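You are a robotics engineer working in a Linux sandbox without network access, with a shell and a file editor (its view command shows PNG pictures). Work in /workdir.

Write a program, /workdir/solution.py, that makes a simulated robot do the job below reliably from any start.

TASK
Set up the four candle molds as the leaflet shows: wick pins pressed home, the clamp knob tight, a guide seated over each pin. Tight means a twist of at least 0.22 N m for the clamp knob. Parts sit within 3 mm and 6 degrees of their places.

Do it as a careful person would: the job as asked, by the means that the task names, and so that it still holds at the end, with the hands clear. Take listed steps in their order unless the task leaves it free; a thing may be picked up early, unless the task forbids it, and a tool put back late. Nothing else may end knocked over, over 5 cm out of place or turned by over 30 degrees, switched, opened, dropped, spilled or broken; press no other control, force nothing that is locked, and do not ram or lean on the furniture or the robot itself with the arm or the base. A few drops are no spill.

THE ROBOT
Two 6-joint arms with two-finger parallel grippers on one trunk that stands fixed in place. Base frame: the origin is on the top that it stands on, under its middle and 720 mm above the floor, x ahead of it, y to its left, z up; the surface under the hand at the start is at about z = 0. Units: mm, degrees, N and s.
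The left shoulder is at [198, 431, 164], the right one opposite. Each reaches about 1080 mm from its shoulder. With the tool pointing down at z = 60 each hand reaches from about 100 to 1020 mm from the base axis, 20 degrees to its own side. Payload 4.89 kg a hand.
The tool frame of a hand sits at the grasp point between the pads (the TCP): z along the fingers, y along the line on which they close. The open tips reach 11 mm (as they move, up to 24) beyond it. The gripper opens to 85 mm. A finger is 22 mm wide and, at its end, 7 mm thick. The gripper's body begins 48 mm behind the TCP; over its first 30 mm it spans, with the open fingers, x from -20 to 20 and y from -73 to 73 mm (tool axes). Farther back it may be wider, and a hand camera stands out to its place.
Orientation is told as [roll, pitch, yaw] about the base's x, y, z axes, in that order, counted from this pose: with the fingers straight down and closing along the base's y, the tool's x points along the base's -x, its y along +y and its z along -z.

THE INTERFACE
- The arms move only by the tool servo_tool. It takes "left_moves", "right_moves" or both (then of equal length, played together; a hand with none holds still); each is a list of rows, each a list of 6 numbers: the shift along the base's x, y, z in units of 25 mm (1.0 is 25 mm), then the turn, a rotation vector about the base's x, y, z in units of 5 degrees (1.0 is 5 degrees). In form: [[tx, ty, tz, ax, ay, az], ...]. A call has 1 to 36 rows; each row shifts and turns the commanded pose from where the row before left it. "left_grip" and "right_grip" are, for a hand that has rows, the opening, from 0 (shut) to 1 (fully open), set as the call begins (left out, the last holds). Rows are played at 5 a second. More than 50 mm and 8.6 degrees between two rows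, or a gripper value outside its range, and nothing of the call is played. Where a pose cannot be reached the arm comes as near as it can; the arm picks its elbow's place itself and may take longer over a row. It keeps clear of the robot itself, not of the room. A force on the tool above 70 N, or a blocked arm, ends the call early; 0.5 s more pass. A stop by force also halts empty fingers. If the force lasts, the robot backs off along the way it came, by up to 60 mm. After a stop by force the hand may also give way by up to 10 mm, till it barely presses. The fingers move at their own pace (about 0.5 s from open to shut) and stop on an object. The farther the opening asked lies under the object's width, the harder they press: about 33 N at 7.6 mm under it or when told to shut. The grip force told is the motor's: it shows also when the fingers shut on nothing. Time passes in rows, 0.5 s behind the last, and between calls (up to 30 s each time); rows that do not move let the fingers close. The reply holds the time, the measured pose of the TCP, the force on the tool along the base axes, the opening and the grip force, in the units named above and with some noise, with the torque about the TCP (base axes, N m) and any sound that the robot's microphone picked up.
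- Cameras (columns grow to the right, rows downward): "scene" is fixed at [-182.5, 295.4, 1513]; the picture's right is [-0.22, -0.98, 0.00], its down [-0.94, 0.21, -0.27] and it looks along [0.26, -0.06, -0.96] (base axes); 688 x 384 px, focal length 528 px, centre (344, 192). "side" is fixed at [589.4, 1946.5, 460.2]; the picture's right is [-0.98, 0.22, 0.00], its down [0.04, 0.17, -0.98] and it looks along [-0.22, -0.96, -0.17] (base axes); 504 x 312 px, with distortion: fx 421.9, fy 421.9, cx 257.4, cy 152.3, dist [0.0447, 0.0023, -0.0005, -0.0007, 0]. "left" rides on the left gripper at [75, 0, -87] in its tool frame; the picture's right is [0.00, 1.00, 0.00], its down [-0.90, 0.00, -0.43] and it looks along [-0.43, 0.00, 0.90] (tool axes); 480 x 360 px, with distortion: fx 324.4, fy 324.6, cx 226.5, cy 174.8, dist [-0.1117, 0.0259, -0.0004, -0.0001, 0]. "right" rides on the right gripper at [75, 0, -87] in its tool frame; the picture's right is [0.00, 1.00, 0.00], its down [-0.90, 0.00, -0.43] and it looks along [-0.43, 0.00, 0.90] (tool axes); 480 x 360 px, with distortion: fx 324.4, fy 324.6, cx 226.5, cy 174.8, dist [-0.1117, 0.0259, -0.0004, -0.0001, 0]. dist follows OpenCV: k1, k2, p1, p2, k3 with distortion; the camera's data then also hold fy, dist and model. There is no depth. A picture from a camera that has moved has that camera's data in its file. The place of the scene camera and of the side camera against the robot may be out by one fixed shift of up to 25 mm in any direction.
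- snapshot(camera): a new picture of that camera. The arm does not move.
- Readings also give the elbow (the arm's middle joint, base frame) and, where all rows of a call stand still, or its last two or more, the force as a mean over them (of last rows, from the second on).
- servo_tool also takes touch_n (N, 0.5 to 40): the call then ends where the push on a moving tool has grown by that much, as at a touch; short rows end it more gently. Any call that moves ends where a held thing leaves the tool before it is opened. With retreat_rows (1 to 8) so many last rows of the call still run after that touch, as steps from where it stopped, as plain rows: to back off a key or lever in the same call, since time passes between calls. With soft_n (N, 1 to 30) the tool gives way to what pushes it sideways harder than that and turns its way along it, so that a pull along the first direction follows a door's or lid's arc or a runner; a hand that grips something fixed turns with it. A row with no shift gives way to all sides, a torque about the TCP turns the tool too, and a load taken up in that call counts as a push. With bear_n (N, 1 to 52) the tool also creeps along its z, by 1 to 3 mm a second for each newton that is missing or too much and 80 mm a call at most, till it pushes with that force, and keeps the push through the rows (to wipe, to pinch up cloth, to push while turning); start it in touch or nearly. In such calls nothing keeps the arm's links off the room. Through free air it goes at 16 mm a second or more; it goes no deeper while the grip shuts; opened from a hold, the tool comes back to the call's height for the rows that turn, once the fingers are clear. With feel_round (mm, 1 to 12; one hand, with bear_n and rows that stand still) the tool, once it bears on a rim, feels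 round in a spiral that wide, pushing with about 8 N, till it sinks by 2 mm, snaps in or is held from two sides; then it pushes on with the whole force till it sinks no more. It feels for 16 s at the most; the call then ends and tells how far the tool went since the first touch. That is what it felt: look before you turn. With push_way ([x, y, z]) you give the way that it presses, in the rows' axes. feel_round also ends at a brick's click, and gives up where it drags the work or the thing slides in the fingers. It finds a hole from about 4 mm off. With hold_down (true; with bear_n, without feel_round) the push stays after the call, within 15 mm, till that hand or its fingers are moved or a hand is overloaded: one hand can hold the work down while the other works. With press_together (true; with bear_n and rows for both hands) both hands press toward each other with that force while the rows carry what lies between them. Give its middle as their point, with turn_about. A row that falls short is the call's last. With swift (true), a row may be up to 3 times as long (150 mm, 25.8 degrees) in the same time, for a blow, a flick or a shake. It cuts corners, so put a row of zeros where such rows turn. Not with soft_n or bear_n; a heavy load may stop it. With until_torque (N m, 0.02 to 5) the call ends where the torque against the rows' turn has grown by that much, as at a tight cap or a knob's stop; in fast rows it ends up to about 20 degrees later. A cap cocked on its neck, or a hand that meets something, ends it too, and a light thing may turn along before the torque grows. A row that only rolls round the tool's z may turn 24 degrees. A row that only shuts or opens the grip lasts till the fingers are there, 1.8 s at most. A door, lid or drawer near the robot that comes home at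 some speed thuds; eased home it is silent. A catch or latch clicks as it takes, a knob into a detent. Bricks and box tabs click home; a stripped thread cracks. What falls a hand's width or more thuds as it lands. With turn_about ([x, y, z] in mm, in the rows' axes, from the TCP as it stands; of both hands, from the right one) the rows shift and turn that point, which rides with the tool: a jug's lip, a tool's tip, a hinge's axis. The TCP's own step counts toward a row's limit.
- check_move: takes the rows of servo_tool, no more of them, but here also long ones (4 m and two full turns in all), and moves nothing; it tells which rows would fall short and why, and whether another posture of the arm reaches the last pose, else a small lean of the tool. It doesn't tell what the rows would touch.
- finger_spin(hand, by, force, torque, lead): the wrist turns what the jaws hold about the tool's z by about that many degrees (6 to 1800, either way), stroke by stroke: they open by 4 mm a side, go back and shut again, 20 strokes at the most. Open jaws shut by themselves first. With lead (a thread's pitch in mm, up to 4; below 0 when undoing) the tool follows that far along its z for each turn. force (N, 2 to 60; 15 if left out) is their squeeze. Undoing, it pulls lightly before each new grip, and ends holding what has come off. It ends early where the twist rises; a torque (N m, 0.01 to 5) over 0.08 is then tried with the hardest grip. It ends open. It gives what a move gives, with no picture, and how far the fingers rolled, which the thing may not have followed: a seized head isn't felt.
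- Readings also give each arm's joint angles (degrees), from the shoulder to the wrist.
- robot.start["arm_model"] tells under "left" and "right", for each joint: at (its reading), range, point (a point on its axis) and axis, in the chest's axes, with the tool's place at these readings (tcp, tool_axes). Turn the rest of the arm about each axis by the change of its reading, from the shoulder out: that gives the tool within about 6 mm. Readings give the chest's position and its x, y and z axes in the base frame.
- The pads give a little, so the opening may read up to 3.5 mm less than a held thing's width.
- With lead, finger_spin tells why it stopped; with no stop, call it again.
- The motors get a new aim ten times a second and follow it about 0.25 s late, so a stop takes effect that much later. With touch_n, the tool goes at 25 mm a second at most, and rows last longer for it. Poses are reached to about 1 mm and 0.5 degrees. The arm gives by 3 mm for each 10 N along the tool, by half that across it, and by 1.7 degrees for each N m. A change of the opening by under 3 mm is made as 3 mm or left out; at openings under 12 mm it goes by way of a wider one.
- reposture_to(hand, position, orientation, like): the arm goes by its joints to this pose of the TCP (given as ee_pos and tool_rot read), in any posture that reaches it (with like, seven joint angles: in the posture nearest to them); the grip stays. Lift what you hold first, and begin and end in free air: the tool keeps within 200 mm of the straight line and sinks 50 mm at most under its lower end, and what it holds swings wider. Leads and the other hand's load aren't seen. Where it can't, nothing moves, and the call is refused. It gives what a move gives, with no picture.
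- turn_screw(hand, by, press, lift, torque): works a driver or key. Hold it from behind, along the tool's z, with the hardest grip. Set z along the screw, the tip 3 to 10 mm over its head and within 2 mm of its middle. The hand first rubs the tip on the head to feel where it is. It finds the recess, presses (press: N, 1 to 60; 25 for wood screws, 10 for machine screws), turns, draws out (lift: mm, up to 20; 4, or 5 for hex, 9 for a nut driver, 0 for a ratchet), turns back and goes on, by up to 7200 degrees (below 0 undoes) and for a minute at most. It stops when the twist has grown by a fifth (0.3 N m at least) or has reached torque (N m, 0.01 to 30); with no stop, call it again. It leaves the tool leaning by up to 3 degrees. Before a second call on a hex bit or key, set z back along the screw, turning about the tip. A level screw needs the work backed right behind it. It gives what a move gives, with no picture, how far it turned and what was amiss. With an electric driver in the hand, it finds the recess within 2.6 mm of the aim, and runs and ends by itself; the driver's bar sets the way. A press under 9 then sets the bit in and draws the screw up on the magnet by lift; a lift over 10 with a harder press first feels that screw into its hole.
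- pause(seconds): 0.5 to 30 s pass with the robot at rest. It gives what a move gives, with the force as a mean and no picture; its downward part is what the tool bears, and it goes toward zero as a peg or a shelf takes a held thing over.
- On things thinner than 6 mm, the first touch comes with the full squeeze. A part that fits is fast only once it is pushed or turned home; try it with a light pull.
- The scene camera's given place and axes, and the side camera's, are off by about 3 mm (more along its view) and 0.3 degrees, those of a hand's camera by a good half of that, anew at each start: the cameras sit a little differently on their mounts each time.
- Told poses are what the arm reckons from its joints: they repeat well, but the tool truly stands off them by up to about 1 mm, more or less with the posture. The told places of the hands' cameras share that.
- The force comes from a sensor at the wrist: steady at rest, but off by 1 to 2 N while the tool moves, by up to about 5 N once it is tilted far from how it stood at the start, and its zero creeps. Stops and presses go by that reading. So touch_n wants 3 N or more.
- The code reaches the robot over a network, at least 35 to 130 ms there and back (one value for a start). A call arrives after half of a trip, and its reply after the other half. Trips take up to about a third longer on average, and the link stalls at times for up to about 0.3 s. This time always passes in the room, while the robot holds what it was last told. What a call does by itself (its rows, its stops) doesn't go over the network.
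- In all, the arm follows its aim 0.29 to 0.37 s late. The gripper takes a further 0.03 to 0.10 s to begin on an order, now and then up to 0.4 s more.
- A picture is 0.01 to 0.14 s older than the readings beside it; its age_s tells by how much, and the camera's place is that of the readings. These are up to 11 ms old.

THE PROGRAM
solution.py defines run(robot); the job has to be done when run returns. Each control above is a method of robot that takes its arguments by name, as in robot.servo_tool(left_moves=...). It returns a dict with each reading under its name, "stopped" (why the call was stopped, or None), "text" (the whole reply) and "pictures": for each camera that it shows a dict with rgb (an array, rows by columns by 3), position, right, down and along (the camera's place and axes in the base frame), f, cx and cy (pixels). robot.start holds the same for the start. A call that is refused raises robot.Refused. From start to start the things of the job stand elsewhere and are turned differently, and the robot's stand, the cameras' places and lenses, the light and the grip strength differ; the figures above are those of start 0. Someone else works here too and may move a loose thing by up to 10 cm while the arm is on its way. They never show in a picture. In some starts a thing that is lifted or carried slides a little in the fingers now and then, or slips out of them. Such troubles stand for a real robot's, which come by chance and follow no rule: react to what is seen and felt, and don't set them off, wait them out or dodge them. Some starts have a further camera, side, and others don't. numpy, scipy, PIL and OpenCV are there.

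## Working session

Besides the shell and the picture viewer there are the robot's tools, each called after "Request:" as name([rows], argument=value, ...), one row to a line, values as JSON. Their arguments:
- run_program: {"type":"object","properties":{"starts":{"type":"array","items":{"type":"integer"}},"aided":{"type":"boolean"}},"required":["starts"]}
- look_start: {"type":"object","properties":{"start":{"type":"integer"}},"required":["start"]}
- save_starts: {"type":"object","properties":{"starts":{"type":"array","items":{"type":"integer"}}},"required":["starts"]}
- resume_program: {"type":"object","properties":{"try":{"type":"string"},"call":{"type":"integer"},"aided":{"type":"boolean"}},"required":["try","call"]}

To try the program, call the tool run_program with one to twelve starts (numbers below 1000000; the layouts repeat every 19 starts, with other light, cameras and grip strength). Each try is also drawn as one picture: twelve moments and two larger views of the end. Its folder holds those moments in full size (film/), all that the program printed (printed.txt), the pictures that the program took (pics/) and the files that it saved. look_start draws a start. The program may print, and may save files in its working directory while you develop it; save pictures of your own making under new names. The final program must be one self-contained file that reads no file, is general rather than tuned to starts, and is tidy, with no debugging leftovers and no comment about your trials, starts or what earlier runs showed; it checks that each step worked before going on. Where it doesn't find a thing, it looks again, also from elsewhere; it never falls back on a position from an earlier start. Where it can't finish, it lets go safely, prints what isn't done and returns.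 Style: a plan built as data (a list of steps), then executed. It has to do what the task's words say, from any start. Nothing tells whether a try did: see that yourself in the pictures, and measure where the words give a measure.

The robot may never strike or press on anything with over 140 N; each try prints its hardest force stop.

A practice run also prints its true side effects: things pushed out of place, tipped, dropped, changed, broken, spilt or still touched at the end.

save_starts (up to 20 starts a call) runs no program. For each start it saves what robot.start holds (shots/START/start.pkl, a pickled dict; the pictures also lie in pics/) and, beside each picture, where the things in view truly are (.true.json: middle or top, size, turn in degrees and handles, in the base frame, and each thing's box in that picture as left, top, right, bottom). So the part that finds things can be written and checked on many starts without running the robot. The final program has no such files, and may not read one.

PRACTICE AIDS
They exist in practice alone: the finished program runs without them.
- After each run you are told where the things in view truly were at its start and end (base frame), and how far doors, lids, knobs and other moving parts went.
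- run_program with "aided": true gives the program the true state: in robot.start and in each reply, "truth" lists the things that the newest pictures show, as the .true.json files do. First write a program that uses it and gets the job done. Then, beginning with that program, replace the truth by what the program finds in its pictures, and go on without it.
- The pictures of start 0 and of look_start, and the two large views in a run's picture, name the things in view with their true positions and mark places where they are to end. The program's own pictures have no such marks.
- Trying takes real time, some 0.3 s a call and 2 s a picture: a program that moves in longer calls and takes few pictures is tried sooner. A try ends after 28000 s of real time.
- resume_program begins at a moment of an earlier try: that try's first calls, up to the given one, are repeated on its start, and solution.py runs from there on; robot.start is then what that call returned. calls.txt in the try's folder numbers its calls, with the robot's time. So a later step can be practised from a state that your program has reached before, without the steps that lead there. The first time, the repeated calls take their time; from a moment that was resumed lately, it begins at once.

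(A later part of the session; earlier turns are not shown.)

View /workdir/runs/002_start1/pics/000_scene.png

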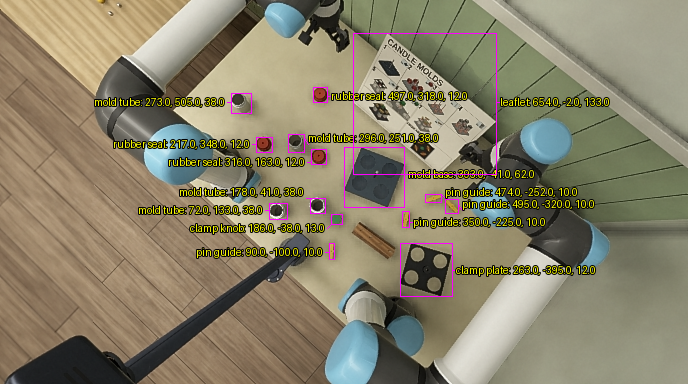

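```bash
cd /workdir; mkdir -p dev; cat > dev/overview.py <<'E'
import pickle,json,glob,numpy as np,cv2
ims=[]
for s in range(19):
    d=pickle.load(open(f'shots/{s}/start.pkl','rb'))
    im=d['pictures']['scene']['rgb'][:,:,::-1].copy()
    print(s,d['left_ee_pos'],d['right_ee_pos'],d['left_tool_rot'],d['right_tool_rot'],d['chest position'],{k:(v['rgb'].shape,v['f']) for k,v in d['pictures'].items()},d['pictures']['scene']['position'])
    im=cv2.resize(im,(688,384))
    cv2.putText(im,str(s),(5,25),0,1,(0,0,255),2)
    ims.append(im)
ims.append(ims[0]*0);ims.append(ims[0]*0);ims.append(ims[0]*0);ims.append(ims[0]*0);ims.append(ims[0]*0)
for k in range(4):
    g=ims[k*6:k*6+6]
    cv2.imwrite(f'dev/ov{k}.png',np.vstack([np.hstack(g[i*2:i*2+2]) for i in range(3)]))
E
python3 dev/overview.py; cat > dev/things.py <<'E'
import json,glob
for s in range(19):
    seen={}
    for f in glob.glob(f'shots/{s}/pics/*.true.json'):
        for t in json.load(open(f))['things']:
            seen[(t['name'],tuple(t['centre']))]=t
    print('---',s)
    names=sorted(set(k[0] for k in seen))
    for n in names:
        ts=[t for k,t in seen.items() if k[0]==n]
        print('  ',n,ts[0]['size'],[(int(t['centre'][0]),int(t['centre'][1]),int(t['centre'][2]),int(t['yaw'])) for t in ts],{k:v for k,v in ts[0].items() if k not in('name','centre','size','yaw','box','foot_top_z')} if s<2 else '')
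E
python3 dev/things.py
```

```text
0 [163.0, 803.8, 402.6] [385.3, 50.0, 310.6] [0.1, 0.0, -0.1] [0.0, 0.1, -0.1] [-0.0, 0.1, 164.0] {'scene': ((384, 688, 3), 527.5), 'right': ((360, 480, 3), 324.4), 'left': ((360, 480, 3), 324.4), 'side': ((312, 504, 3), 421.9)} [-182.5  295.4 1513. ]
1 [559.7, 316.0, 305.6] [505.8, -243.2, 397.9] [0.0, 0.0, 0.0] [0.0, 0.0, -0.1] [-0.0, 0.1, 164.1] {'scene': ((384, 688, 3), 334.5), 'right': ((360, 480, 3), 324.4), 'left': ((360, 480, 3), 324.4), 'side': ((312, 504, 3), 421.9)} [ 169.   -90.3 1207.2]
2 [451.3, 434.1, 392.4] [388.0, -19.9, 374.8] [0.0, 0.0, 0.0] [0.0, 0.0, 0.0] [0.0, -0.1, 164.1] {'scene': ((384, 688, 3), 433.0), 'right': ((360, 480, 3), 324.4), 'left': ((360, 480, 3), 324.4), 'side': ((312, 504, 3), 373.2)} [-7.1200e+01  3.0000e-01  1.1819e+03]
3 [386.9, 519.3, 363.9] [388.1, 23.9, 345.4] [0.0, 0.0, -0.1] [0.0, 0.0, -0.1] [-0.1, 0.1, 164.1] {'scene': ((384, 688, 3), 466.8), 'right': ((360, 480, 3), 324.4), 'left': ((360, 480, 3), 324.4), 'side': ((312, 504, 3), 421.9)} [ -29.5 -143.  1144.8]
4 [299.2, 764.5, 337.9] [385.0, 49.8, 379.2] [0.0, 0.0, -0.1] [0.1, 0.0, -0.1] [-0.1, 0.1, 164.1] {'scene': ((384, 688, 3), 527.5), 'right': ((360, 480, 3), 324.4), 'left': ((360, 480, 3), 324.4), 'side': ((312, 504, 3), 421.9)} [ 591.5  411.5 1147. ]
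5 [89.9, 768.6, 279.3] [653.4, -281.9, 279.3] [0.0, 0.0, 0.0] [0.0, 0.0, 0.0] [0.0, -0.1, 163.9] {'scene': ((384, 688, 3), 409.8), 'right': ((360, 480, 3), 324.4), 'left': ((360, 480, 3), 324.4), 'side': ((312, 504, 3), 334.8)} [ 535.4   58.3 1231.3]
6 [165.0, 805.0, 377.4] [653.2, -281.8, 271.8] [0.0, 0.0, 0.0] [0.0, -0.1, -0.1] [-0.1, -0.2, 163.9] {'scene': ((384, 688, 3), 440.0), 'right': ((360, 480, 3), 324.4), 'left': ((360, 480, 3), 324.4), 'side': ((312, 504, 3), 344.9)} [ 620.5  161.9 1227.6]
7 [166.0, 806.0, 335.0] [468.0, 80.0, 370.2] [0.0, 0.0, 0.0] [0.0, -0.1, 0.0] [0.1, -0.2, 164.0] {'scene': ((384, 688, 3), 486.9), 'right': ((360, 480, 3), 324.4), 'left': ((360, 480, 3), 324.4), 'side': ((312, 504, 3), 339.3)} [ 111.2  -71.  1533.1]
8 [527.0, 191.8, 391.9] [540.8, -282.4, 336.5] [0.0, 0.0, -0.1] [0.0, 0.0, -0.1] [-0.0, -0.0, 163.9] {'scene': ((384, 688, 3), 453.2), 'right': ((360, 480, 3), 324.4), 'left': ((360, 480, 3), 324.4), 'side': ((312, 504, 3), 328.6)} [ -39.5  -43.9 1159.7]
9 [321.8, 349.1, 366.0] [386.9, 36.7, 324.1] [0.0, 0.0, 0.0] [0.0, 0.0, 0.0] [-0.1, -0.1, 164.1] {'scene': ((384, 688, 3), 527.5), 'right': ((360, 480, 3), 324.4), 'left': ((360, 480, 3), 324.4), 'side': ((312, 504, 3), 421.9)} [ 473.7  323.2 1542.5]
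10 [467.8, 80.3, 390.6] [591.5, -443.5, 376.9] [0.0, 0.0, 0.0] [0.0, 0.0, 0.0] [0.0, 0.0, 164.1] {'scene': ((384, 688, 3), 267.6), 'right': ((360, 480, 3), 324.4), 'left': ((360, 480, 3), 324.4), 'side': ((312, 504, 3), 331.4)} [ 170.9  -23.1 1232.2]
11 [385.2, -45.4, 300.2] [349.8, -504.2, 364.5] [0.0, 0.0, 0.0] [0.0, 0.0, 0.2] [0.1, 0.1, 163.9] {'scene': ((384, 688, 3), 409.2), 'right': ((360, 480, 3), 324.4), 'left': ((360, 480, 3), 324.4), 'side': ((312, 504, 3), 340.3)} [-148.  -194.2 1182.8]
12 [350.2, 500.1, 327.8] [473.3, 31.4, 402.1] [0.0, -0.1, -0.1] [0.0, 0.0, 0.0] [0.3, 0.1, 163.9] {'scene': ((384, 688, 3), 406.2), 'right': ((360, 480, 3), 324.4), 'left': ((360, 480, 3), 324.4), 'side': ((312, 504, 3), 421.9)} [  35.3   41.2 1188.1]
13 [315.2, 787.7, 315.3] [388.3, 10.6, 371.6] [0.0, 0.0, 0.0] [0.0, 0.0, 0.0] [-0.0, -0.0, 164.0] {'scene': ((384, 688, 3), 527.5), 'right': ((360, 480, 3), 324.4), 'left': ((360, 480, 3), 324.4), 'side': ((312, 504, 3), 400.3)} [-221.  -280.3 1045.6]
14 [537.0, 162.7, 350.3] [517.5, -215.8, 332.4] [0.0, 0.0, 0.0] [0.0, 0.0, 0.0] [-0.2, 0.0, 164.1] {'scene': ((384, 688, 3), 438.1), 'right': ((360, 480, 3), 324.4), 'left': ((360, 480, 3), 324.4), 'side': ((312, 504, 3), 324.0)} [ -15.2  -49.6 1205.1]
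15 [485.4, 281.6, 374.7] [535.4, -168.3, 320.0] [0.0, 0.0, 0.0] [0.1, -0.2, -0.1] [-0.0, 0.1, 164.1] {'scene': ((384, 688, 3), 527.5), 'right': ((360, 480, 3), 324.4), 'left': ((360, 480, 3), 324.4), 'side': ((312, 504, 3), 342.5)} [ -67.7 -115.7 1148.5]
16 [464.3, 100.4, 404.2] [502.2, -324.8, 393.8] [0.0, 0.0, 0.0] [0.0, -0.1, -0.1] [0.1, -0.1, 164.1] {'scene': ((384, 688, 3), 504.1), 'right': ((360, 480, 3), 324.4), 'left': ((360, 480, 3), 324.4), 'side': ((312, 504, 3), 355.2)} [ 206.7  -59.8 1236.7]
17 [455.5, 465.4, 349.4] [653.6, -281.8, 272.0] [0.0, 0.0, -0.1] [0.0, 0.0, 0.0] [-0.2, 0.0, 164.0] {'scene': ((384, 688, 3), 396.4), 'right': ((360, 480, 3), 324.4), 'left': ((360, 480, 3), 324.4), 'side': ((312, 504, 3), 421.9)} [  22.4   80.9 1194.6]
18 [374.9, 534.4, 300.6] [653.6, -282.0, 300.7] [0.0, 0.0, 0.0] [0.0, 0.0, 0.0] [0.1, 0.1, 164.1] {'scene': ((384, 688, 3), 439.8), 'right': ((360, 480, 3), 324.4), 'left': ((360, 480, 3), 324.4), 'side': ((312, 504, 3), 352.8)} [ 545.2  102.2 1186.3]
--- 0
   clamp plate [150.0, 150.0, 23.0] [(101, -197, 12, 9)] {'tilt': 0}
   mold base [170.0, 170.0, 124.0] [(285, 202, 62, -94)] {'tilt': 0}
   mold tube [54.0, 54.0, 75.0] [(414, 521, 38, -76), (445, 294, 38, 20), (319, 424, 38, 88), (164, 510, 38, 118)] {'tilt': 0}
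   pin guide [56.0, 16.0, 19.0] [(131, -51, 10, -67), (121, 187, 10, 112), (477, -160, 10, 85), (455, 146, 10, 56)] {'tilt': 0}
   rubber seal [54.0, 54.0, 23.0] [(171, 609, 12, 1), (89, 270, 12, -82), (198, 406, 12, -24), (306, 672, 12, -4)] {'tilt': 0}
   wick pin [4.0, 4.0, 115.0] [(285, 8, 63, -90), (285, -32, 63, -90)] {'tilt': 1}
--- 1
   clamp knob [38.0, 34.0, 26.0] [(186, -38, 13, 124)] {'tilt': 0}
   clamp plate [150.0, 150.0, 23.0] [(263, -395, 12, -65)] {'tilt': 0}
   leaflet [420.0, 193.0, 265.0] [(654, -2, 133, -90)] {'tilt': 0}
   mold base [170.0, 170.0, 124.0] [(393, -41, 62, -71)] {'tilt': 0}
   mold tube [54.0, 54.0, 75.0] [(178, 41, 38, 72), (72, 133, 38, -57), (296, 251, 38, 123), (273, 505, 38, -100)] {'tilt': 0}
   pin guide [56.0, 16.0, 19.0] [(474, -252, 10, 150), (495, -320, 10, 84), (350, -225, 10, 28), (90, -100, 10, 38)] {'tilt': 0}
   rubber seal [54.0, 54.0, 23.0] [(497, 318, 12, -162), (316, 163, 12, -102), (217, 348, 12, 15)] {'tilt': 0}
--- 2
   clamp plate [150.0, 150.0, 23.0] [(417, -336, 12, -174)] 
   mold base [170.0, 170.0, 124.0] [(309, 125, 62, 90)] 
   mold tube [54.0, 54.0, 75.0] [(196, 316, 38, -34), (231, 451, 38, 82), (326, 526, 38, 175), (291, 258, 38, -87)] 
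   pin guide [56.0, 16.0, 19.0] [(143, -32, 10, 156), (427, -178, 10, 10), (179, 135, 10, -65), (182, -193, 10, -143)] 
   rubber seal [54.0, 54.0, 23.0] [(435, 478, 12, 169), (391, 294, 12, -28), (80, 184, 12, -12), (198, 542, 12, 149)] 
   wick pin [4.0, 4.0, 115.0] [(261, -63, 63, -69), (275, -100, 63, -69)] 
--- 3
   clamp plate [150.0, 150.0, 23.0] [(254, -344, 12, 1)] 
   mold base [170.0, 170.0, 124.0] [(275, 107, 62, -87)] 
   mold tube [54.0, 54.0, 75.0] [(416, 261, 38, -87), (316, 485, 38, -101), (262, 377, 38, 17), (256, 260, 38, 2)] 
   pin guide [56.0, 16.0, 19.0] [(147, -36, 10, -120), (526, -287, 10, 5), (405, -41, 10, -157), (426, 153, 10, -142)] 
   rubber seal [54.0, 54.0, 23.0] [(451, 367, 12, 92), (62, 192, 12, 93), (5, 290, 12, 124), (530, 429, 12, -67)] 
   wick pin [4.0, 4.0, 115.0] [(308, -72, 63, -99), (301, -111, 63, -99)] 
--- 4
   clamp plate [150.0, 150.0, 23.0] [(216, -254, 12, -85)] 
   mold base [170.0, 170.0, 124.0] [(275, 200, 62, -90)] 
   mold tube [54.0, 54.0, 75.0] [(132, 228, 38, -64), (314, 371, 38, 85), (412, 279, 38, -68), (411, 384, 38, -153)] 
   pin guide [56.0, 16.0, 19.0] [(328, 3, 10, -164), (80, 135, 10, 79), (328, -98, 10, -27), (536, -25, 10, 127)] 
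   rubber seal [54.0, 54.0, 23.0] [(180, 477, 12, 155), (207, 370, 12, 58), (387, 650, 12, -150), (307, 520, 12, -159)] 
   wick pin [4.0, 4.0, 115.0] [(228, 64, 63, -100), (222, 24, 63, -100)] 
--- 5
   clamp plate [150.0, 150.0, 23.0] [(98, -216, 12, -178)] 
   mold base [170.0, 170.0, 124.0] [(275, 200, 62, -90)] 
   mold tube [54.0, 54.0, 75.0] [(121, 306, 38, -112), (445, 486, 38, -28), (410, 638, 38, 16), (303, 438, 38, -121)] 
   pin guide [56.0, 16.0, 19.0] [(29, 90, 10, -131), (426, 187, 10, 35), (201, 348, 10, -22), (471, -113, 10, -76)] 
   rubber seal [54.0, 54.0, 23.0] [(402, 52, 12, -120), (182, 427, 12, 16), (272, 578, 12, 46), (143, 513, 12, -16)] 
   wick pin [4.0, 4.0, 115.0] [(257, 57, 63, -67), (272, 20, 63, -67)] 
--- 6
   clamp knob [38.0, 34.0, 26.0] [(436, 63, 13, -58)] 
   clamp plate [150.0, 150.0, 23.0] [(403, -256, 12, -17)] 
   mold base [170.0, 170.0, 124.0] [(270, 192, 62, -83)] 
   mold tube [54.0, 54.0, 75.0] [(320, 455, 38, 9), (446, 195, 38, -117), (430, 524, 38, 150), (83, 550, 38, -42)] 
   pillar candle [68.0, 68.0, 119.0] [(690, -300, 60, -90)] 
   pin guide [56.0, 16.0, 19.0] [(70, 92, 10, 116), (382, 23, 10, 100), (213, 362, 10, -48), (436, -10, 10, 53)] 
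   rubber seal [54.0, 54.0, 23.0] [(90, 233, 12, 50), (340, 612, 12, -115), (296, 365, 12, 86), (233, 518, 12, -70)] 
--- 7
   clamp knob [38.0, 34.0, 26.0] [(30, 115, 13, 158)] 
   clamp plate [150.0, 150.0, 23.0] [(98, -207, 12, -18)] 
   mold base [170.0, 170.0, 124.0] [(217, 222, 62, 6)] 
   mold tube [54.0, 54.0, 75.0] [(424, 313, 38, -179), (212, 484, 38, 134), (179, 681, 38, -170), (400, 574, 38, -123)] 
   pin guide [56.0, 16.0, 19.0] [(103, 38, 10, 15), (426, 63, 10, 167), (310, 72, 10, -68), (367, -182, 10, -112)] 
   rubber seal [54.0, 54.0, 23.0] [(386, 134, 12, 132), (202, 389, 12, -106), (451, 433, 12, 17), (334, 406, 12, 70)] 
   wick pin [4.0, 4.0, 115.0] [(211, -64, 63, -90)] 
--- 8
   clamp plate [150.0, 150.0, 23.0] [(265, -448, 12, 23)] 
   mold base [170.0, 170.0, 124.0] [(362, 0, 62, 179)] 
   mold tube [54.0, 54.0, 75.0] [(274, 140, 38, -97), (398, 179, 38, -91), (314, 273, 38, 155), (362, 442, 38, 97)] 
   pin guide [56.0, 16.0, 19.0] [(330, -295, 10, 137), (312, -167, 10, -117), (201, -46, 10, 168), (381, -214, 10, 142)] 
   rubber seal [54.0, 54.0, 23.0] [(106, 160, 12, 137), (180, 41, 12, 116), (179, 282, 12, -110), (201, 435, 12, -98)] 
   wick pin [4.0, 4.0, 115.0] [(142, -126, 63, -73), (154, -164, 63, -73)] 
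--- 9
   clamp plate [150.0, 150.0, 23.0] [(203, -273, 12, 167)] 
   mold base [170.0, 170.0, 124.0] [(275, 200, 62, -90)] 
   mold tube [54.0, 54.0, 75.0] [(116, 600, 38, -79), (134, 255, 38, -95), (301, 447, 38, -152), (415, 362, 38, 103)] 
   pin guide [56.0, 16.0, 19.0] [(141, -115, 10, -62), (72, 155, 10, -165), (439, 285, 10, 174), (587, -41, 10, -75)] 
   rubber seal [54.0, 54.0, 23.0] [(464, 94, 12, 83), (214, 443, 12, -8), (342, 533, 12, 97), (317, 684, 12, -116)] 
   wick pin [4.0, 4.0, 115.0] [(256, 55, 63, -79), (263, 16, 63, -79)] 
--- 10
   clamp knob [38.0, 34.0, 26.0] [(490, -329, 13, -26)] 
   clamp plate [150.0, 150.0, 23.0] [(219, -594, 12, -108)] 
   mold base [170.0, 170.0, 124.0] [(276, -112, 62, -90)] 
   mold tube [54.0, 54.0, 75.0] [(414, 261, 38, 154), (415, -185, 38, 93), (459, 169, 38, 79), (279, 377, 38, 23)] 
   pin guide [56.0, 16.0, 19.0] [(202, -270, 10, 109), (-7, -280, 10, -142), (361, -284, 10, 88), (12, -198, 10, 64)] 
   rubber seal [54.0, 54.0, 23.0] [(89, -100, 12, -80), (67, 292, 12, 153), (299, 83, 12, -14), (244, 223, 12, -177)] 
   wick pin [4.0, 4.0, 115.0] [(280, -259, 63, -79)] 
--- 11
   clamp plate [150.0, 150.0, 23.0] [(191, -681, 12, -96)] 
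   mold base [170.0, 170.0, 124.0] [(289, -183, 62, -95)] 
   mold tube [54.0, 54.0, 75.0] [(166, 87, 38, -67), (98, -124, 38, 73), (22, 124, 38, 178), (317, 305, 38, -177)] 
   pin guide [56.0, 16.0, 19.0] [(426, -319, 10, 137), (518, -542, 10, -20), (369, -424, 10, -155), (466, -447, 10, 137)] 
   rubber seal [54.0, 54.0, 23.0] [(200, -18, 12, -114), (311, 121, 12, -33), (228, 301, 12, 152), (439, 221, 12, 65)] 
   wick pin [4.0, 4.0, 115.0] [(291, -397, 63, -95), (288, -437, 63, -95)] 
--- 12
   clamp knob [38.0, 34.0, 26.0] [(401, 34, 13, 99)] 
   clamp plate [150.0, 150.0, 23.0] [(203, -248, 12, -168)] 
   mold base [170.0, 170.0, 124.0] [(265, 235, 62, -86)] 
   mold tube [54.0, 54.0, 75.0] [(513, 557, 38, -20), (204, 483, 38, -112), (436, 395, 38, -54), (304, 520, 38, 39)] 
   pin guide [56.0, 16.0, 19.0] [(369, -155, 10, -99), (397, 185, 10, 66), (495, -152, 10, 139), (130, -16, 10, -58)] 
   rubber seal [54.0, 54.0, 23.0] [(327, 86, 12, 140), (407, 308, 12, 7), (141, 637, 12, 94), (325, 712, 12, -24)] 
   wick pin [4.0, 4.0, 115.0] [(198, -1, 63, -90)] 
--- 13
   clamp plate [150.0, 150.0, 23.0] [(204, -287, 12, 160)] 
   mold base [170.0, 170.0, 124.0] [(196, 124, 62, 178)] 
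   mold tube [54.0, 54.0, 75.0] [(459, 336, 38, -76), (357, 7, 38, -89), (360, 345, 38, -88), (295, 430, 38, -87)] 
   pin guide [56.0, 16.0, 19.0] [(415, -298, 10, 93), (330, 180, 10, 51), (332, 249, 10, 45), (470, 180, 10, -39)] 
   rubber seal [54.0, 54.0, 23.0] [(199, 411, 12, 10), (92, 271, 12, -93), (205, 319, 12, -124), (274, 614, 12, 13)] 
   wick pin [4.0, 4.0, 115.0] [(218, -8, 63, -74), (229, -46, 63, -74)] 
--- 14
   clamp plate [150.0, 150.0, 23.0] [(276, -484, 12, 48)] 
   mold base [170.0, 170.0, 124.0] [(275, 0, 62, -90)] 
   mold tube [54.0, 54.0, 75.0] [(365, -231, 38, -96), (299, 341, 26, -104), (395, 207, 38, 95), (291, 392, 38, 152)] 
   pin guide [56.0, 16.0, 19.0] [(582, -341, 10, -151), (437, -334, 10, -41), (132, -141, 10, -107), (472, -79, 10, -134)] 
   rubber seal [54.0, 54.0, 23.0] [(445, 99, 12, 20), (127, -6, 12, 112), (243, 196, 12, 100), (429, 468, 12, -53)] 
   wick pin [4.0, 4.0, 115.0] [(229, -145, 63, -93), (225, -225, 63, -93)] 
--- 15
   clamp plate [150.0, 150.0, 23.0] [(289, -372, 12, 31)] 
   mold base [170.0, 170.0, 124.0] [(271, -11, 62, -87)] 
   mold tube [54.0, 54.0, 75.0] [(362, 318, 38, -103), (363, 228, 38, -116), (450, 103, 38, -175), (449, 348, 38, 47)] 
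   pin guide [56.0, 16.0, 19.0] [(372, 145, 10, -13), (404, -159, 10, -30), (210, -147, 10, 27), (451, -63, 10, 159)] 
   rubber seal [54.0, 54.0, 23.0] [(254, 149, 12, -21), (93, 221, 12, -166), (188, 310, 12, 16), (279, 458, 12, 157)] 
   wick pin [4.0, 4.0, 115.0] [(131, -82, 63, -88), (132, -122, 63, -88)] 
--- 16
   clamp plate [150.0, 150.0, 23.0] [(480, -469, 12, -126)] 
   mold base [170.0, 170.0, 124.0] [(218, -88, 62, -91)] 
   mold tube [54.0, 54.0, 75.0] [(220, 65, 38, -48), (66, 118, 38, 150), (324, 67, 38, -121), (192, 323, 38, -146)] 
   pin guide [56.0, 16.0, 19.0] [(173, -287, 10, -26), (303, -480, 10, -158), (405, -164, 10, -173), (443, -43, 10, 166)] 
   rubber seal [54.0, 54.0, 23.0] [(360, -44, 12, -166), (188, 198, 12, 44), (281, 300, 12, -72), (412, 106, 12, 156)] 
   wick pin [4.0, 4.0, 115.0] [(283, -238, 63, -90), (284, -358, 63, -90)] 
--- 17
   clamp plate [150.0, 150.0, 23.0] [(126, -229, 12, -108)] 
   mold base [170.0, 170.0, 124.0] [(395, 135, 62, -89)] 
   mold tube [54.0, 54.0, 75.0] [(249, 116, 38, 79), (233, 279, 38, 132), (183, 388, 38, 152), (223, 592, 38, -106)] 
   pin guide [56.0, 16.0, 19.0] [(306, -196, 10, -173), (459, -251, 10, 114), (110, 42, 10, -58), (375, -111, 10, 116)] 
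   rubber seal [54.0, 54.0, 23.0] [(296, 427, 12, 155), (122, 158, 12, -23), (135, 255, 12, 143), (375, 280, 12, -54)] 
   wick pin [4.0, 4.0, 115.0] [(230, 27, 63, -87), (232, -13, 63, -87)] 
--- 18
   clamp knob [38.0, 34.0, 26.0] [(439, 15, 13, 142)] 
   clamp plate [150.0, 150.0, 23.0] [(386, -208, 12, 104)] 
   mold base [170.0, 170.0, 124.0] [(299, 201, 62, 7)] 
   mold tube [54.0, 54.0, 75.0] [(62, 228, 38, -124), (452, 130, 38, -68), (319, 503, 38, -110), (116, 538, 38, -28)] 
   pin guide [56.0, 16.0, 19.0] [(97, 113, 10, 154), (407, -77, 10, 163), (61, -85, 10, -104), (359, 48, 10, 28)] 
   rubber seal [54.0, 54.0, 23.0] [(435, 348, 12, -116), (255, 350, 12, 116), (413, 633, 12, 15), (436, 451, 12, 72)] 
   wick pin [4.0, 4.0, 115.0] [(281, 50, 63, -114)] 
```

View /workdir/dev/ov0.png

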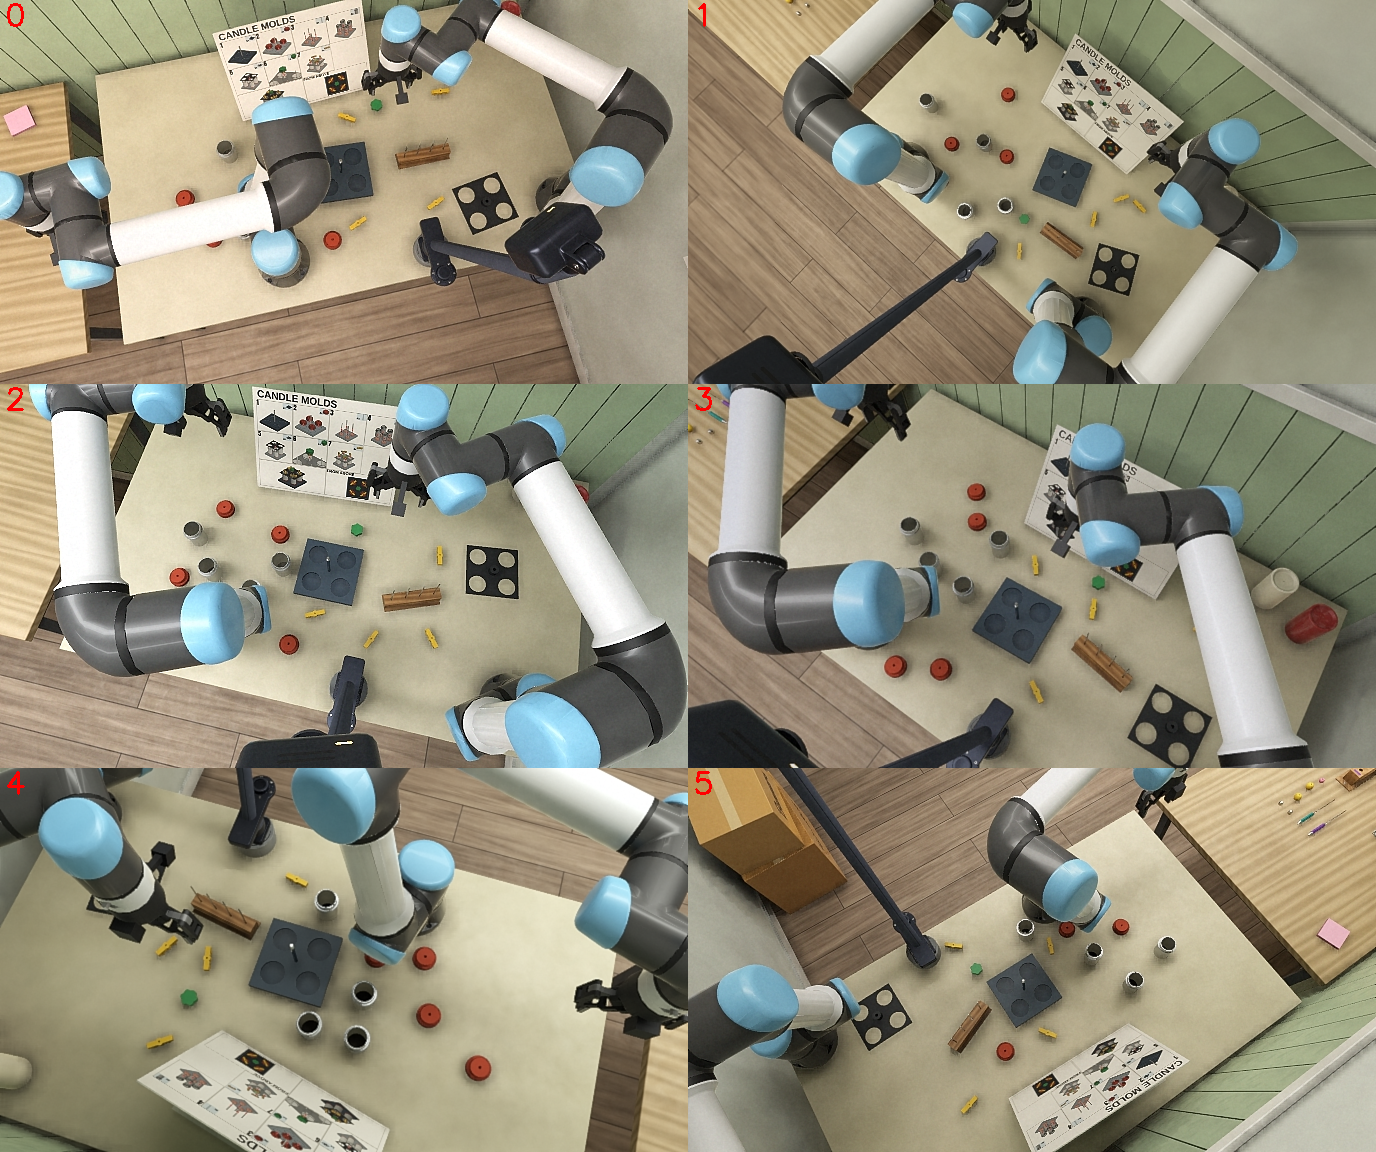

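View /workdir/dev/ov1.png

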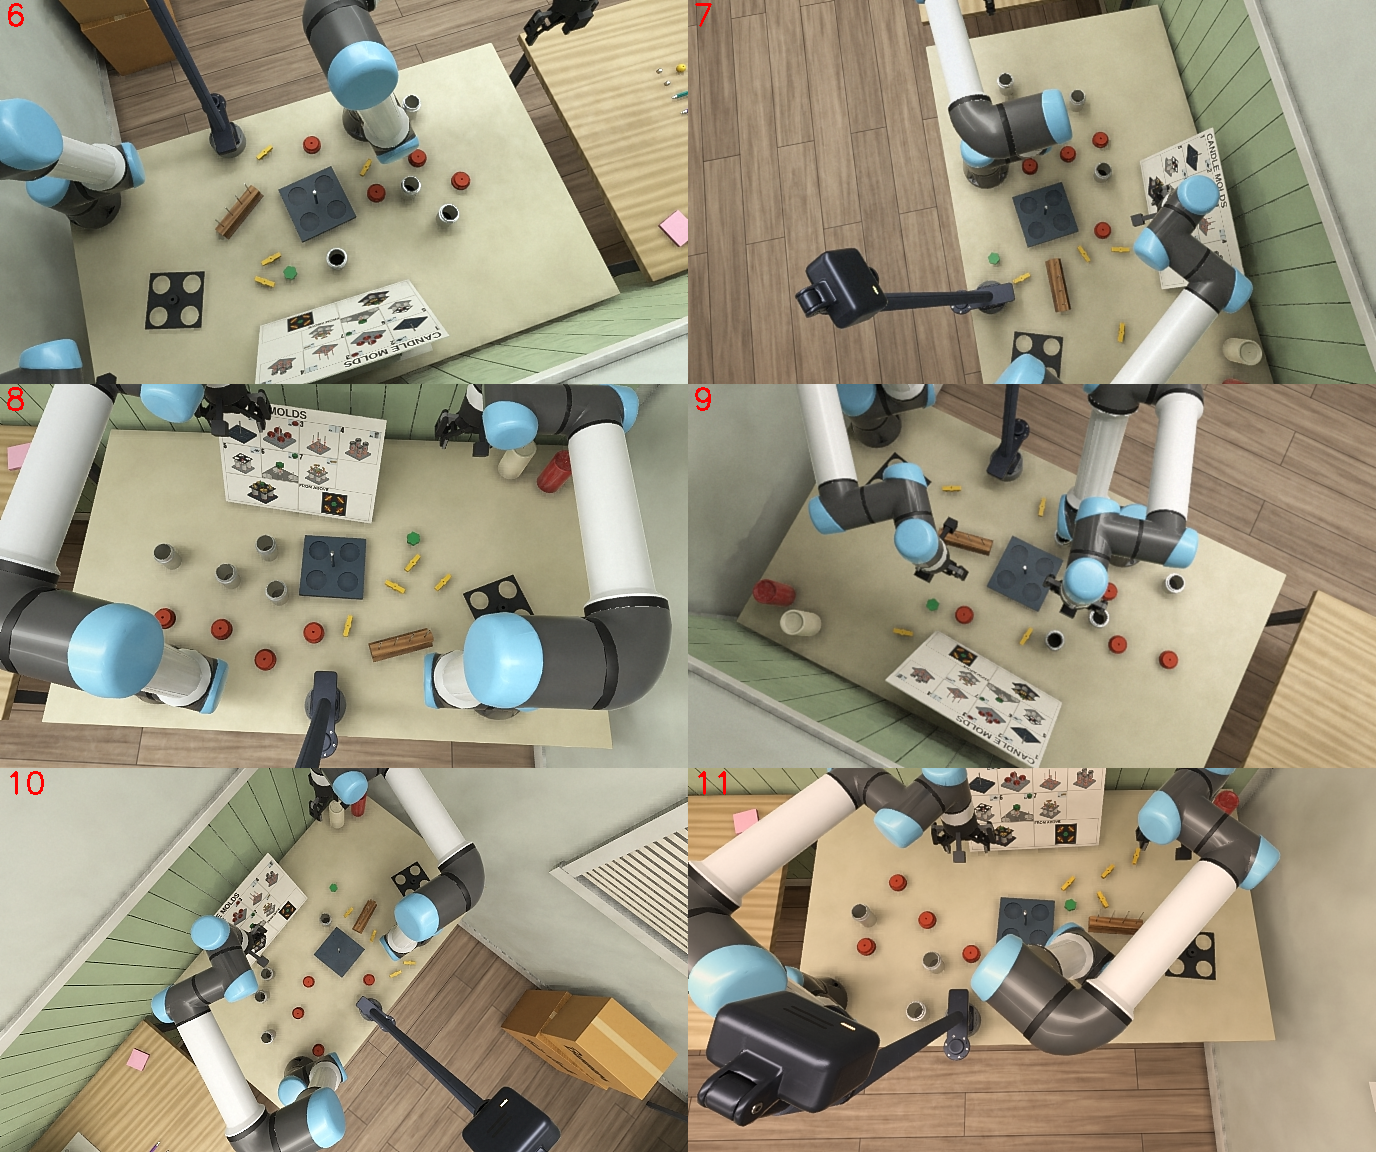

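View /workdir/dev/ov2.png

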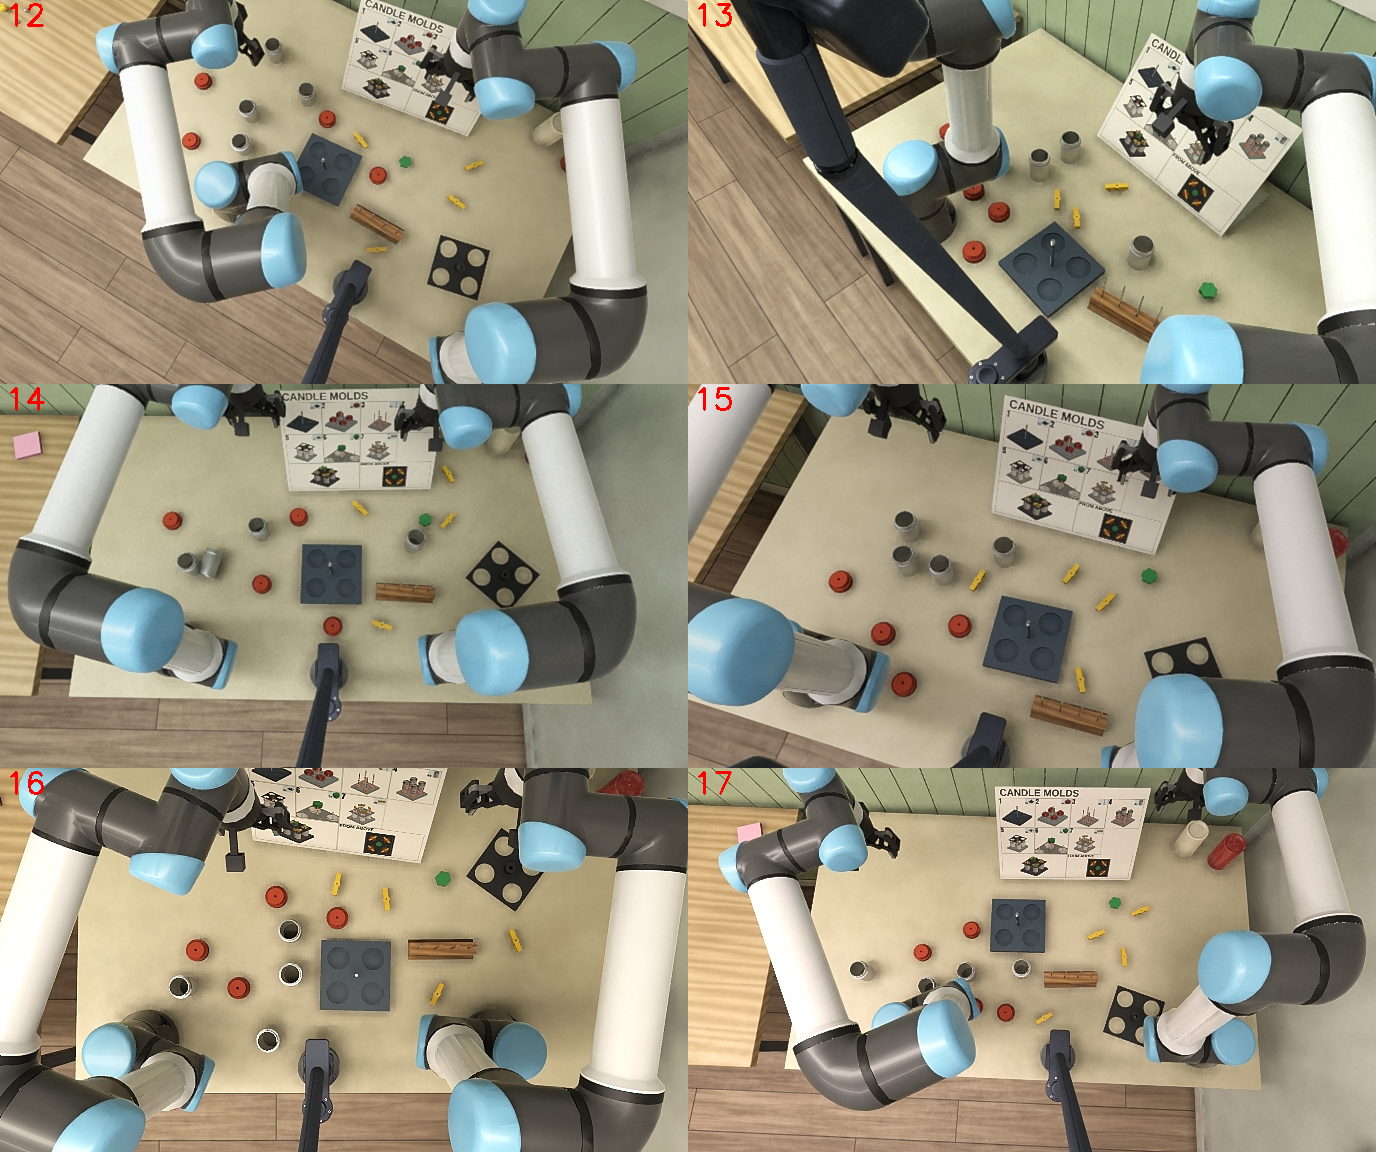

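```bash
cd /workdir; cat > dev/lib0.py <<'E'
import numpy as np, cv2, json, pickle, time
from scipy.spatial.transform import Rotation as Rot
R0=np.diag([-1.0,1.0,-1.0])
def rpy(r,p,y): return Rot.from_euler('xyz',[r,p,y],degrees=True).as_matrix()@R0
class B:
    def __init__(s,robot):
        s.r=robot; s.last=robot.start; s.n=0
    def pos(s,h): return np.array(s.last[h+'_ee_pos'],float)
    def rot(s,h): return rpy(*s.last[h+'_tool_rot'])
    def rows(s,p0,r0,p1,r1,step=40,ang=8):
        rv=Rot.from_matrix(r1@r0.T).as_rotvec(degrees=True); d=np.array(p1)-p0
        n=max(1,int(np.ceil(max(np.linalg.norm(d)/step,np.linalg.norm(rv)/ang))))
        return [list(map(float,np.r_[d/n/25,rv/n/5]))]*n
    def go(s,h,p,r=None,step=40,ang=8,grip=None,**kw):
        if r is None: r=s.rot(h)
        rows=s.rows(s.pos(h),s.rot(h),p,r,step,ang)
        for i in range(0,len(rows),36):
            a={h+'_moves':rows[i:i+36]}
            if grip is not None: a[h+'_grip']=grip
            s.last=s.r.servo_tool(**a,**kw)
            if s.last['stopped']: break
        print('go',h,np.round(p,1),'->',s.last[h+'_ee_pos'],s.last[h+'_tool_rot'],'F',s.last[h+'_ft_force'],'w',s.last[h+'_grip_width'],s.last['stopped'],list(s.last.get('pictures',{}).keys()),s.last['clock'])
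        return s.last
    def snap(s,c,name):
        o=s.r.snapshot(camera=c)
        p=o['pictures'][c]
        cv2.imwrite(name+'.png',p['rgb'][:,:,::-1])
        pickle.dump(o,open(name+'.pkl','wb'))
        return o
    def lookat(s,h,target,dist,r):
        ax=r@np.array([-0.43,0,0.903]); cam=np.array(target)-ax*dist
        return s.go(h,cam-r@np.array([75,0,-87.]),r)
E
cat dev/lib0.py > solution.py; cat >> solution.py <<'E'
def run(robot):
    b=B(robot)
    print([a for a in dir(robot) if not a.startswith('_')])
    print(json.dumps(robot.start['truth']))
    o=b.go('left',[400,350,350])
    print(o['text']); print(o.keys())
    b.go('right',[430,-240,400])
    b.go('right',[430,-50,400])
    r=rpy(0,-25,0)
    k=0
    for (x,z) in [(672,195),(630,135),(590,65)]:
        for y in [-130,-2,130]:
            b.lookat('right',[x,y,z],190,r)
            b.snap('right',f'leaf{k}'); k+=1
    o=robot.check_move(right_moves=[[0,0,-20,0,0,0],[40,0,0,0,0,0]])
    print(o)
    o=robot.pause(seconds=0.5)
    print(o)
E
```

```text
(no output)
```

Request:
run_program(starts=[1], aided=true)

```text
start 1: the program ran to its end; ended at 22 s after 23 calls; force stops 0; side effects: none; picture: runs/003_start1/film.png
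truly, at the start (base frame, mm): mold base middle [393.0, -41.0, 62.0], turned -71.0 degrees; rubber seal middle [497.0, 318.0, 12.0], turned -162.0 degrees; mold tube middle [178.0, 41.0, 38.0], turned 72.0 degrees; pin guide middle [474.0, -252.0, 10.0], turned 150.0 degrees; rubber seal middle [316.0, 163.0, 12.0], turned -102.0 degrees; mold tube middle [72.0, 133.0, 38.0], turned -57.0 degrees; pin guide middle [495.0, -320.0, 10.0], turned 84.0 degrees; mold tube middle [296.0, 251.0, 38.0], turned 123.0 degrees; pin guide middle [350.0, -225.0, 10.0], turned 28.0 degrees; rubber seal middle [217.0, 348.0, 12.0], turned 15.0 degrees; mold tube middle [273.0, 505.0, 38.0], turned -100.0 degrees; pin guide middle [90.0, -100.0, 10.0], turned 38.0 degrees; clamp plate middle [263.0, -395.0, 12.0], turned -65.0 degrees; clamp knob middle [186.0, -38.0, 13.0], turned 124.0 degrees; leaflet middle [654.0, -2.0, 133.0], turned -90.0 degrees
truly, at the end (base frame, mm): mold base middle [393.0, -41.0, 62.0], turned -71.0 degrees; rubber seal middle [497.0, 318.0, 12.0], turned -162.0 degrees; mold tube middle [178.0, 41.0, 38.0], turned 72.0 degrees; pin guide middle [474.0, -252.0, 10.0], turned 150.0 degrees; rubber seal middle [316.0, 163.0, 12.0], turned -102.0 degrees; mold tube middle [72.0, 133.0, 38.0], turned -57.0 degrees; pin guide middle [495.0, -320.0, 10.0], turned 84.0 degrees; mold tube middle [296.0, 251.0, 38.0], turned 123.0 degrees; pin guide middle [350.0, -225.0, 10.0], turned 28.0 degrees; rubber seal middle [217.0, 348.0, 12.0], turned 15.0 degrees; mold tube middle [273.0, 505.0, 38.0], turned -100.0 degrees; pin guide middle [90.0, -100.0, 10.0], turned 38.0 degrees; clamp plate middle [263.0, -395.0, 12.0], turned -65.0 degrees; clamp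 knob middle [186.0, -38.0, 13.0], turned 124.0 degrees; leaflet middle [654.0, -2.0, 133.0], turned -90.0 degrees
.1, 138.3], 'right_tool_rot': [0.4, -24.7, -0.5], 'right_ft_force': [0.5, -0.2, -1.5], 'right_mean force': [0.45, -0.06, -1.37], 'right_moment': [0.03, -0.05, -0.01], 'right_grip_width': 85.1, 'right_finger_force': 0.1, 'right_joint angles': [43.3, 32.0, 0.0, 88.3, 139.0, 106.5, 41.0], 'right_elbow': [219.1, -260.0, 524.0], 'chest position': [-0.0, 0.1, 164.1], 'chest axes': [[1.0, 0.0, 0.0], [0.0, 1.0, 0.0], [0.0, 0.0, 1.0]], 'truth': [{'name': 'mold base', 'centre': [393.0, -41.0, 62.0], 'size': [170.0, 170.0, 124.0], 'yaw': -71.0, 'tilt': 0, 'foot_top_z': [0.0, 124.0]}, {'name': 'rubber seal', 'centre': [497.0, 318.0, 12.0], 'size': [54.0, 54.0, 23.0], 'yaw': -162.0, 'tilt': 0, 'foot_top_z': [0.0, 23.0]}, {'name': 'mold tube', 'centre': [178.0, 41.0, 38.0], 'size': [54.0, 54.0, 75.0], 'yaw': 72.0, 'tilt': 0, 'foot_top_z': [0.0, 75.0]}, {'name': 'pin guide', 'centre': [474.0, -252.0, 10.0], 'size': [56.0, 16.0, 19.0], 'yaw': 150.0, 'tilt': 0, 'foot_top_z': [0.0, 19.0]}, {'name': 'rubber seal', 'centre': [316.0, 163.0, 12.0], 'size': [54.0, 54.0, 23.0], 'yaw': -102.0, 'tilt': 0, 'foot_top_z': [0.0, 23.0]}, {'name': 'mold tube', 'centre': [72.0, 133.0, 38.0], 'size': [54.0, 54.0, 75.0], 'yaw': -57.0, 'tilt': 0, 'foot_top_z': [0.0, 75.0]}, {'name': 'pin guide', 'centre': [495.0, -320.0, 10.0], 'size': [56.0, 16.0, 19.0], 'yaw': 84.0, 'tilt': 0, 'foot_top_z': [0.0, 19.0]}, {'name': 'mold tube', 'centre': [296.0, 251.0, 38.0], 'size': [54.0, 54.0, 75.0], 'yaw': 123.0, 'tilt': 0, 'foot_top_z': [0.0, 75.0]}, {'name': 'pin guide', 'centre': [350.0, -225.0, 10.0], 'size': [56.0, 16.0, 19.0], 'yaw': 28.0, 'tilt': 0, 'foot_top_z': [0.0, 19.0]}, {'name': 'rubber seal',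 'centre': [217.0, 348.0, 12.0], 'size': [54.0, 54.0, 23.0], 'yaw': 15.0, 'tilt': 0, 'foot_top_z': [0.0, 23.0]}, {'name': 'mold tube', 'centre': [273.0, 505.0, 38.0], 'size': [54.0, 54.0, 75.0], 'yaw': -100.0, 'tilt': 0, 'foot_top_z': [0.0, 75.0]}, {'name': 'pin guide', 'centre': [90.0, -100.0, 10.0], 'size': [56.0, 16.0, 19.0], 'yaw': 38.0, 'tilt': 0, 'foot_top_z': [0.0, 19.0]}, {'name': 'clamp plate', 'centre': [263.0, -395.0, 12.0], 'size': [150.0, 150.0, 23.0], 'yaw': -65.0, 'tilt': 0, 'foot_top_z': [0.0, 23.0]}, {'name': 'clamp knob', 'centre': [186.0, -38.0, 13.0], 'size': [38.0, 34.0, 26.0], 'yaw': 124.0, 'tilt': 0, 'foot_top_z': [0.0, 26.0]}, {'name': 'leaflet', 'centre': [654.0, -2.0, 133.0], 'size': [420.0, 193.0, 265.0], 'yaw': -90.0, 'tilt': 0, 'foot_top_z': [0.0, 265.0]}], 'pictures': {}}
```

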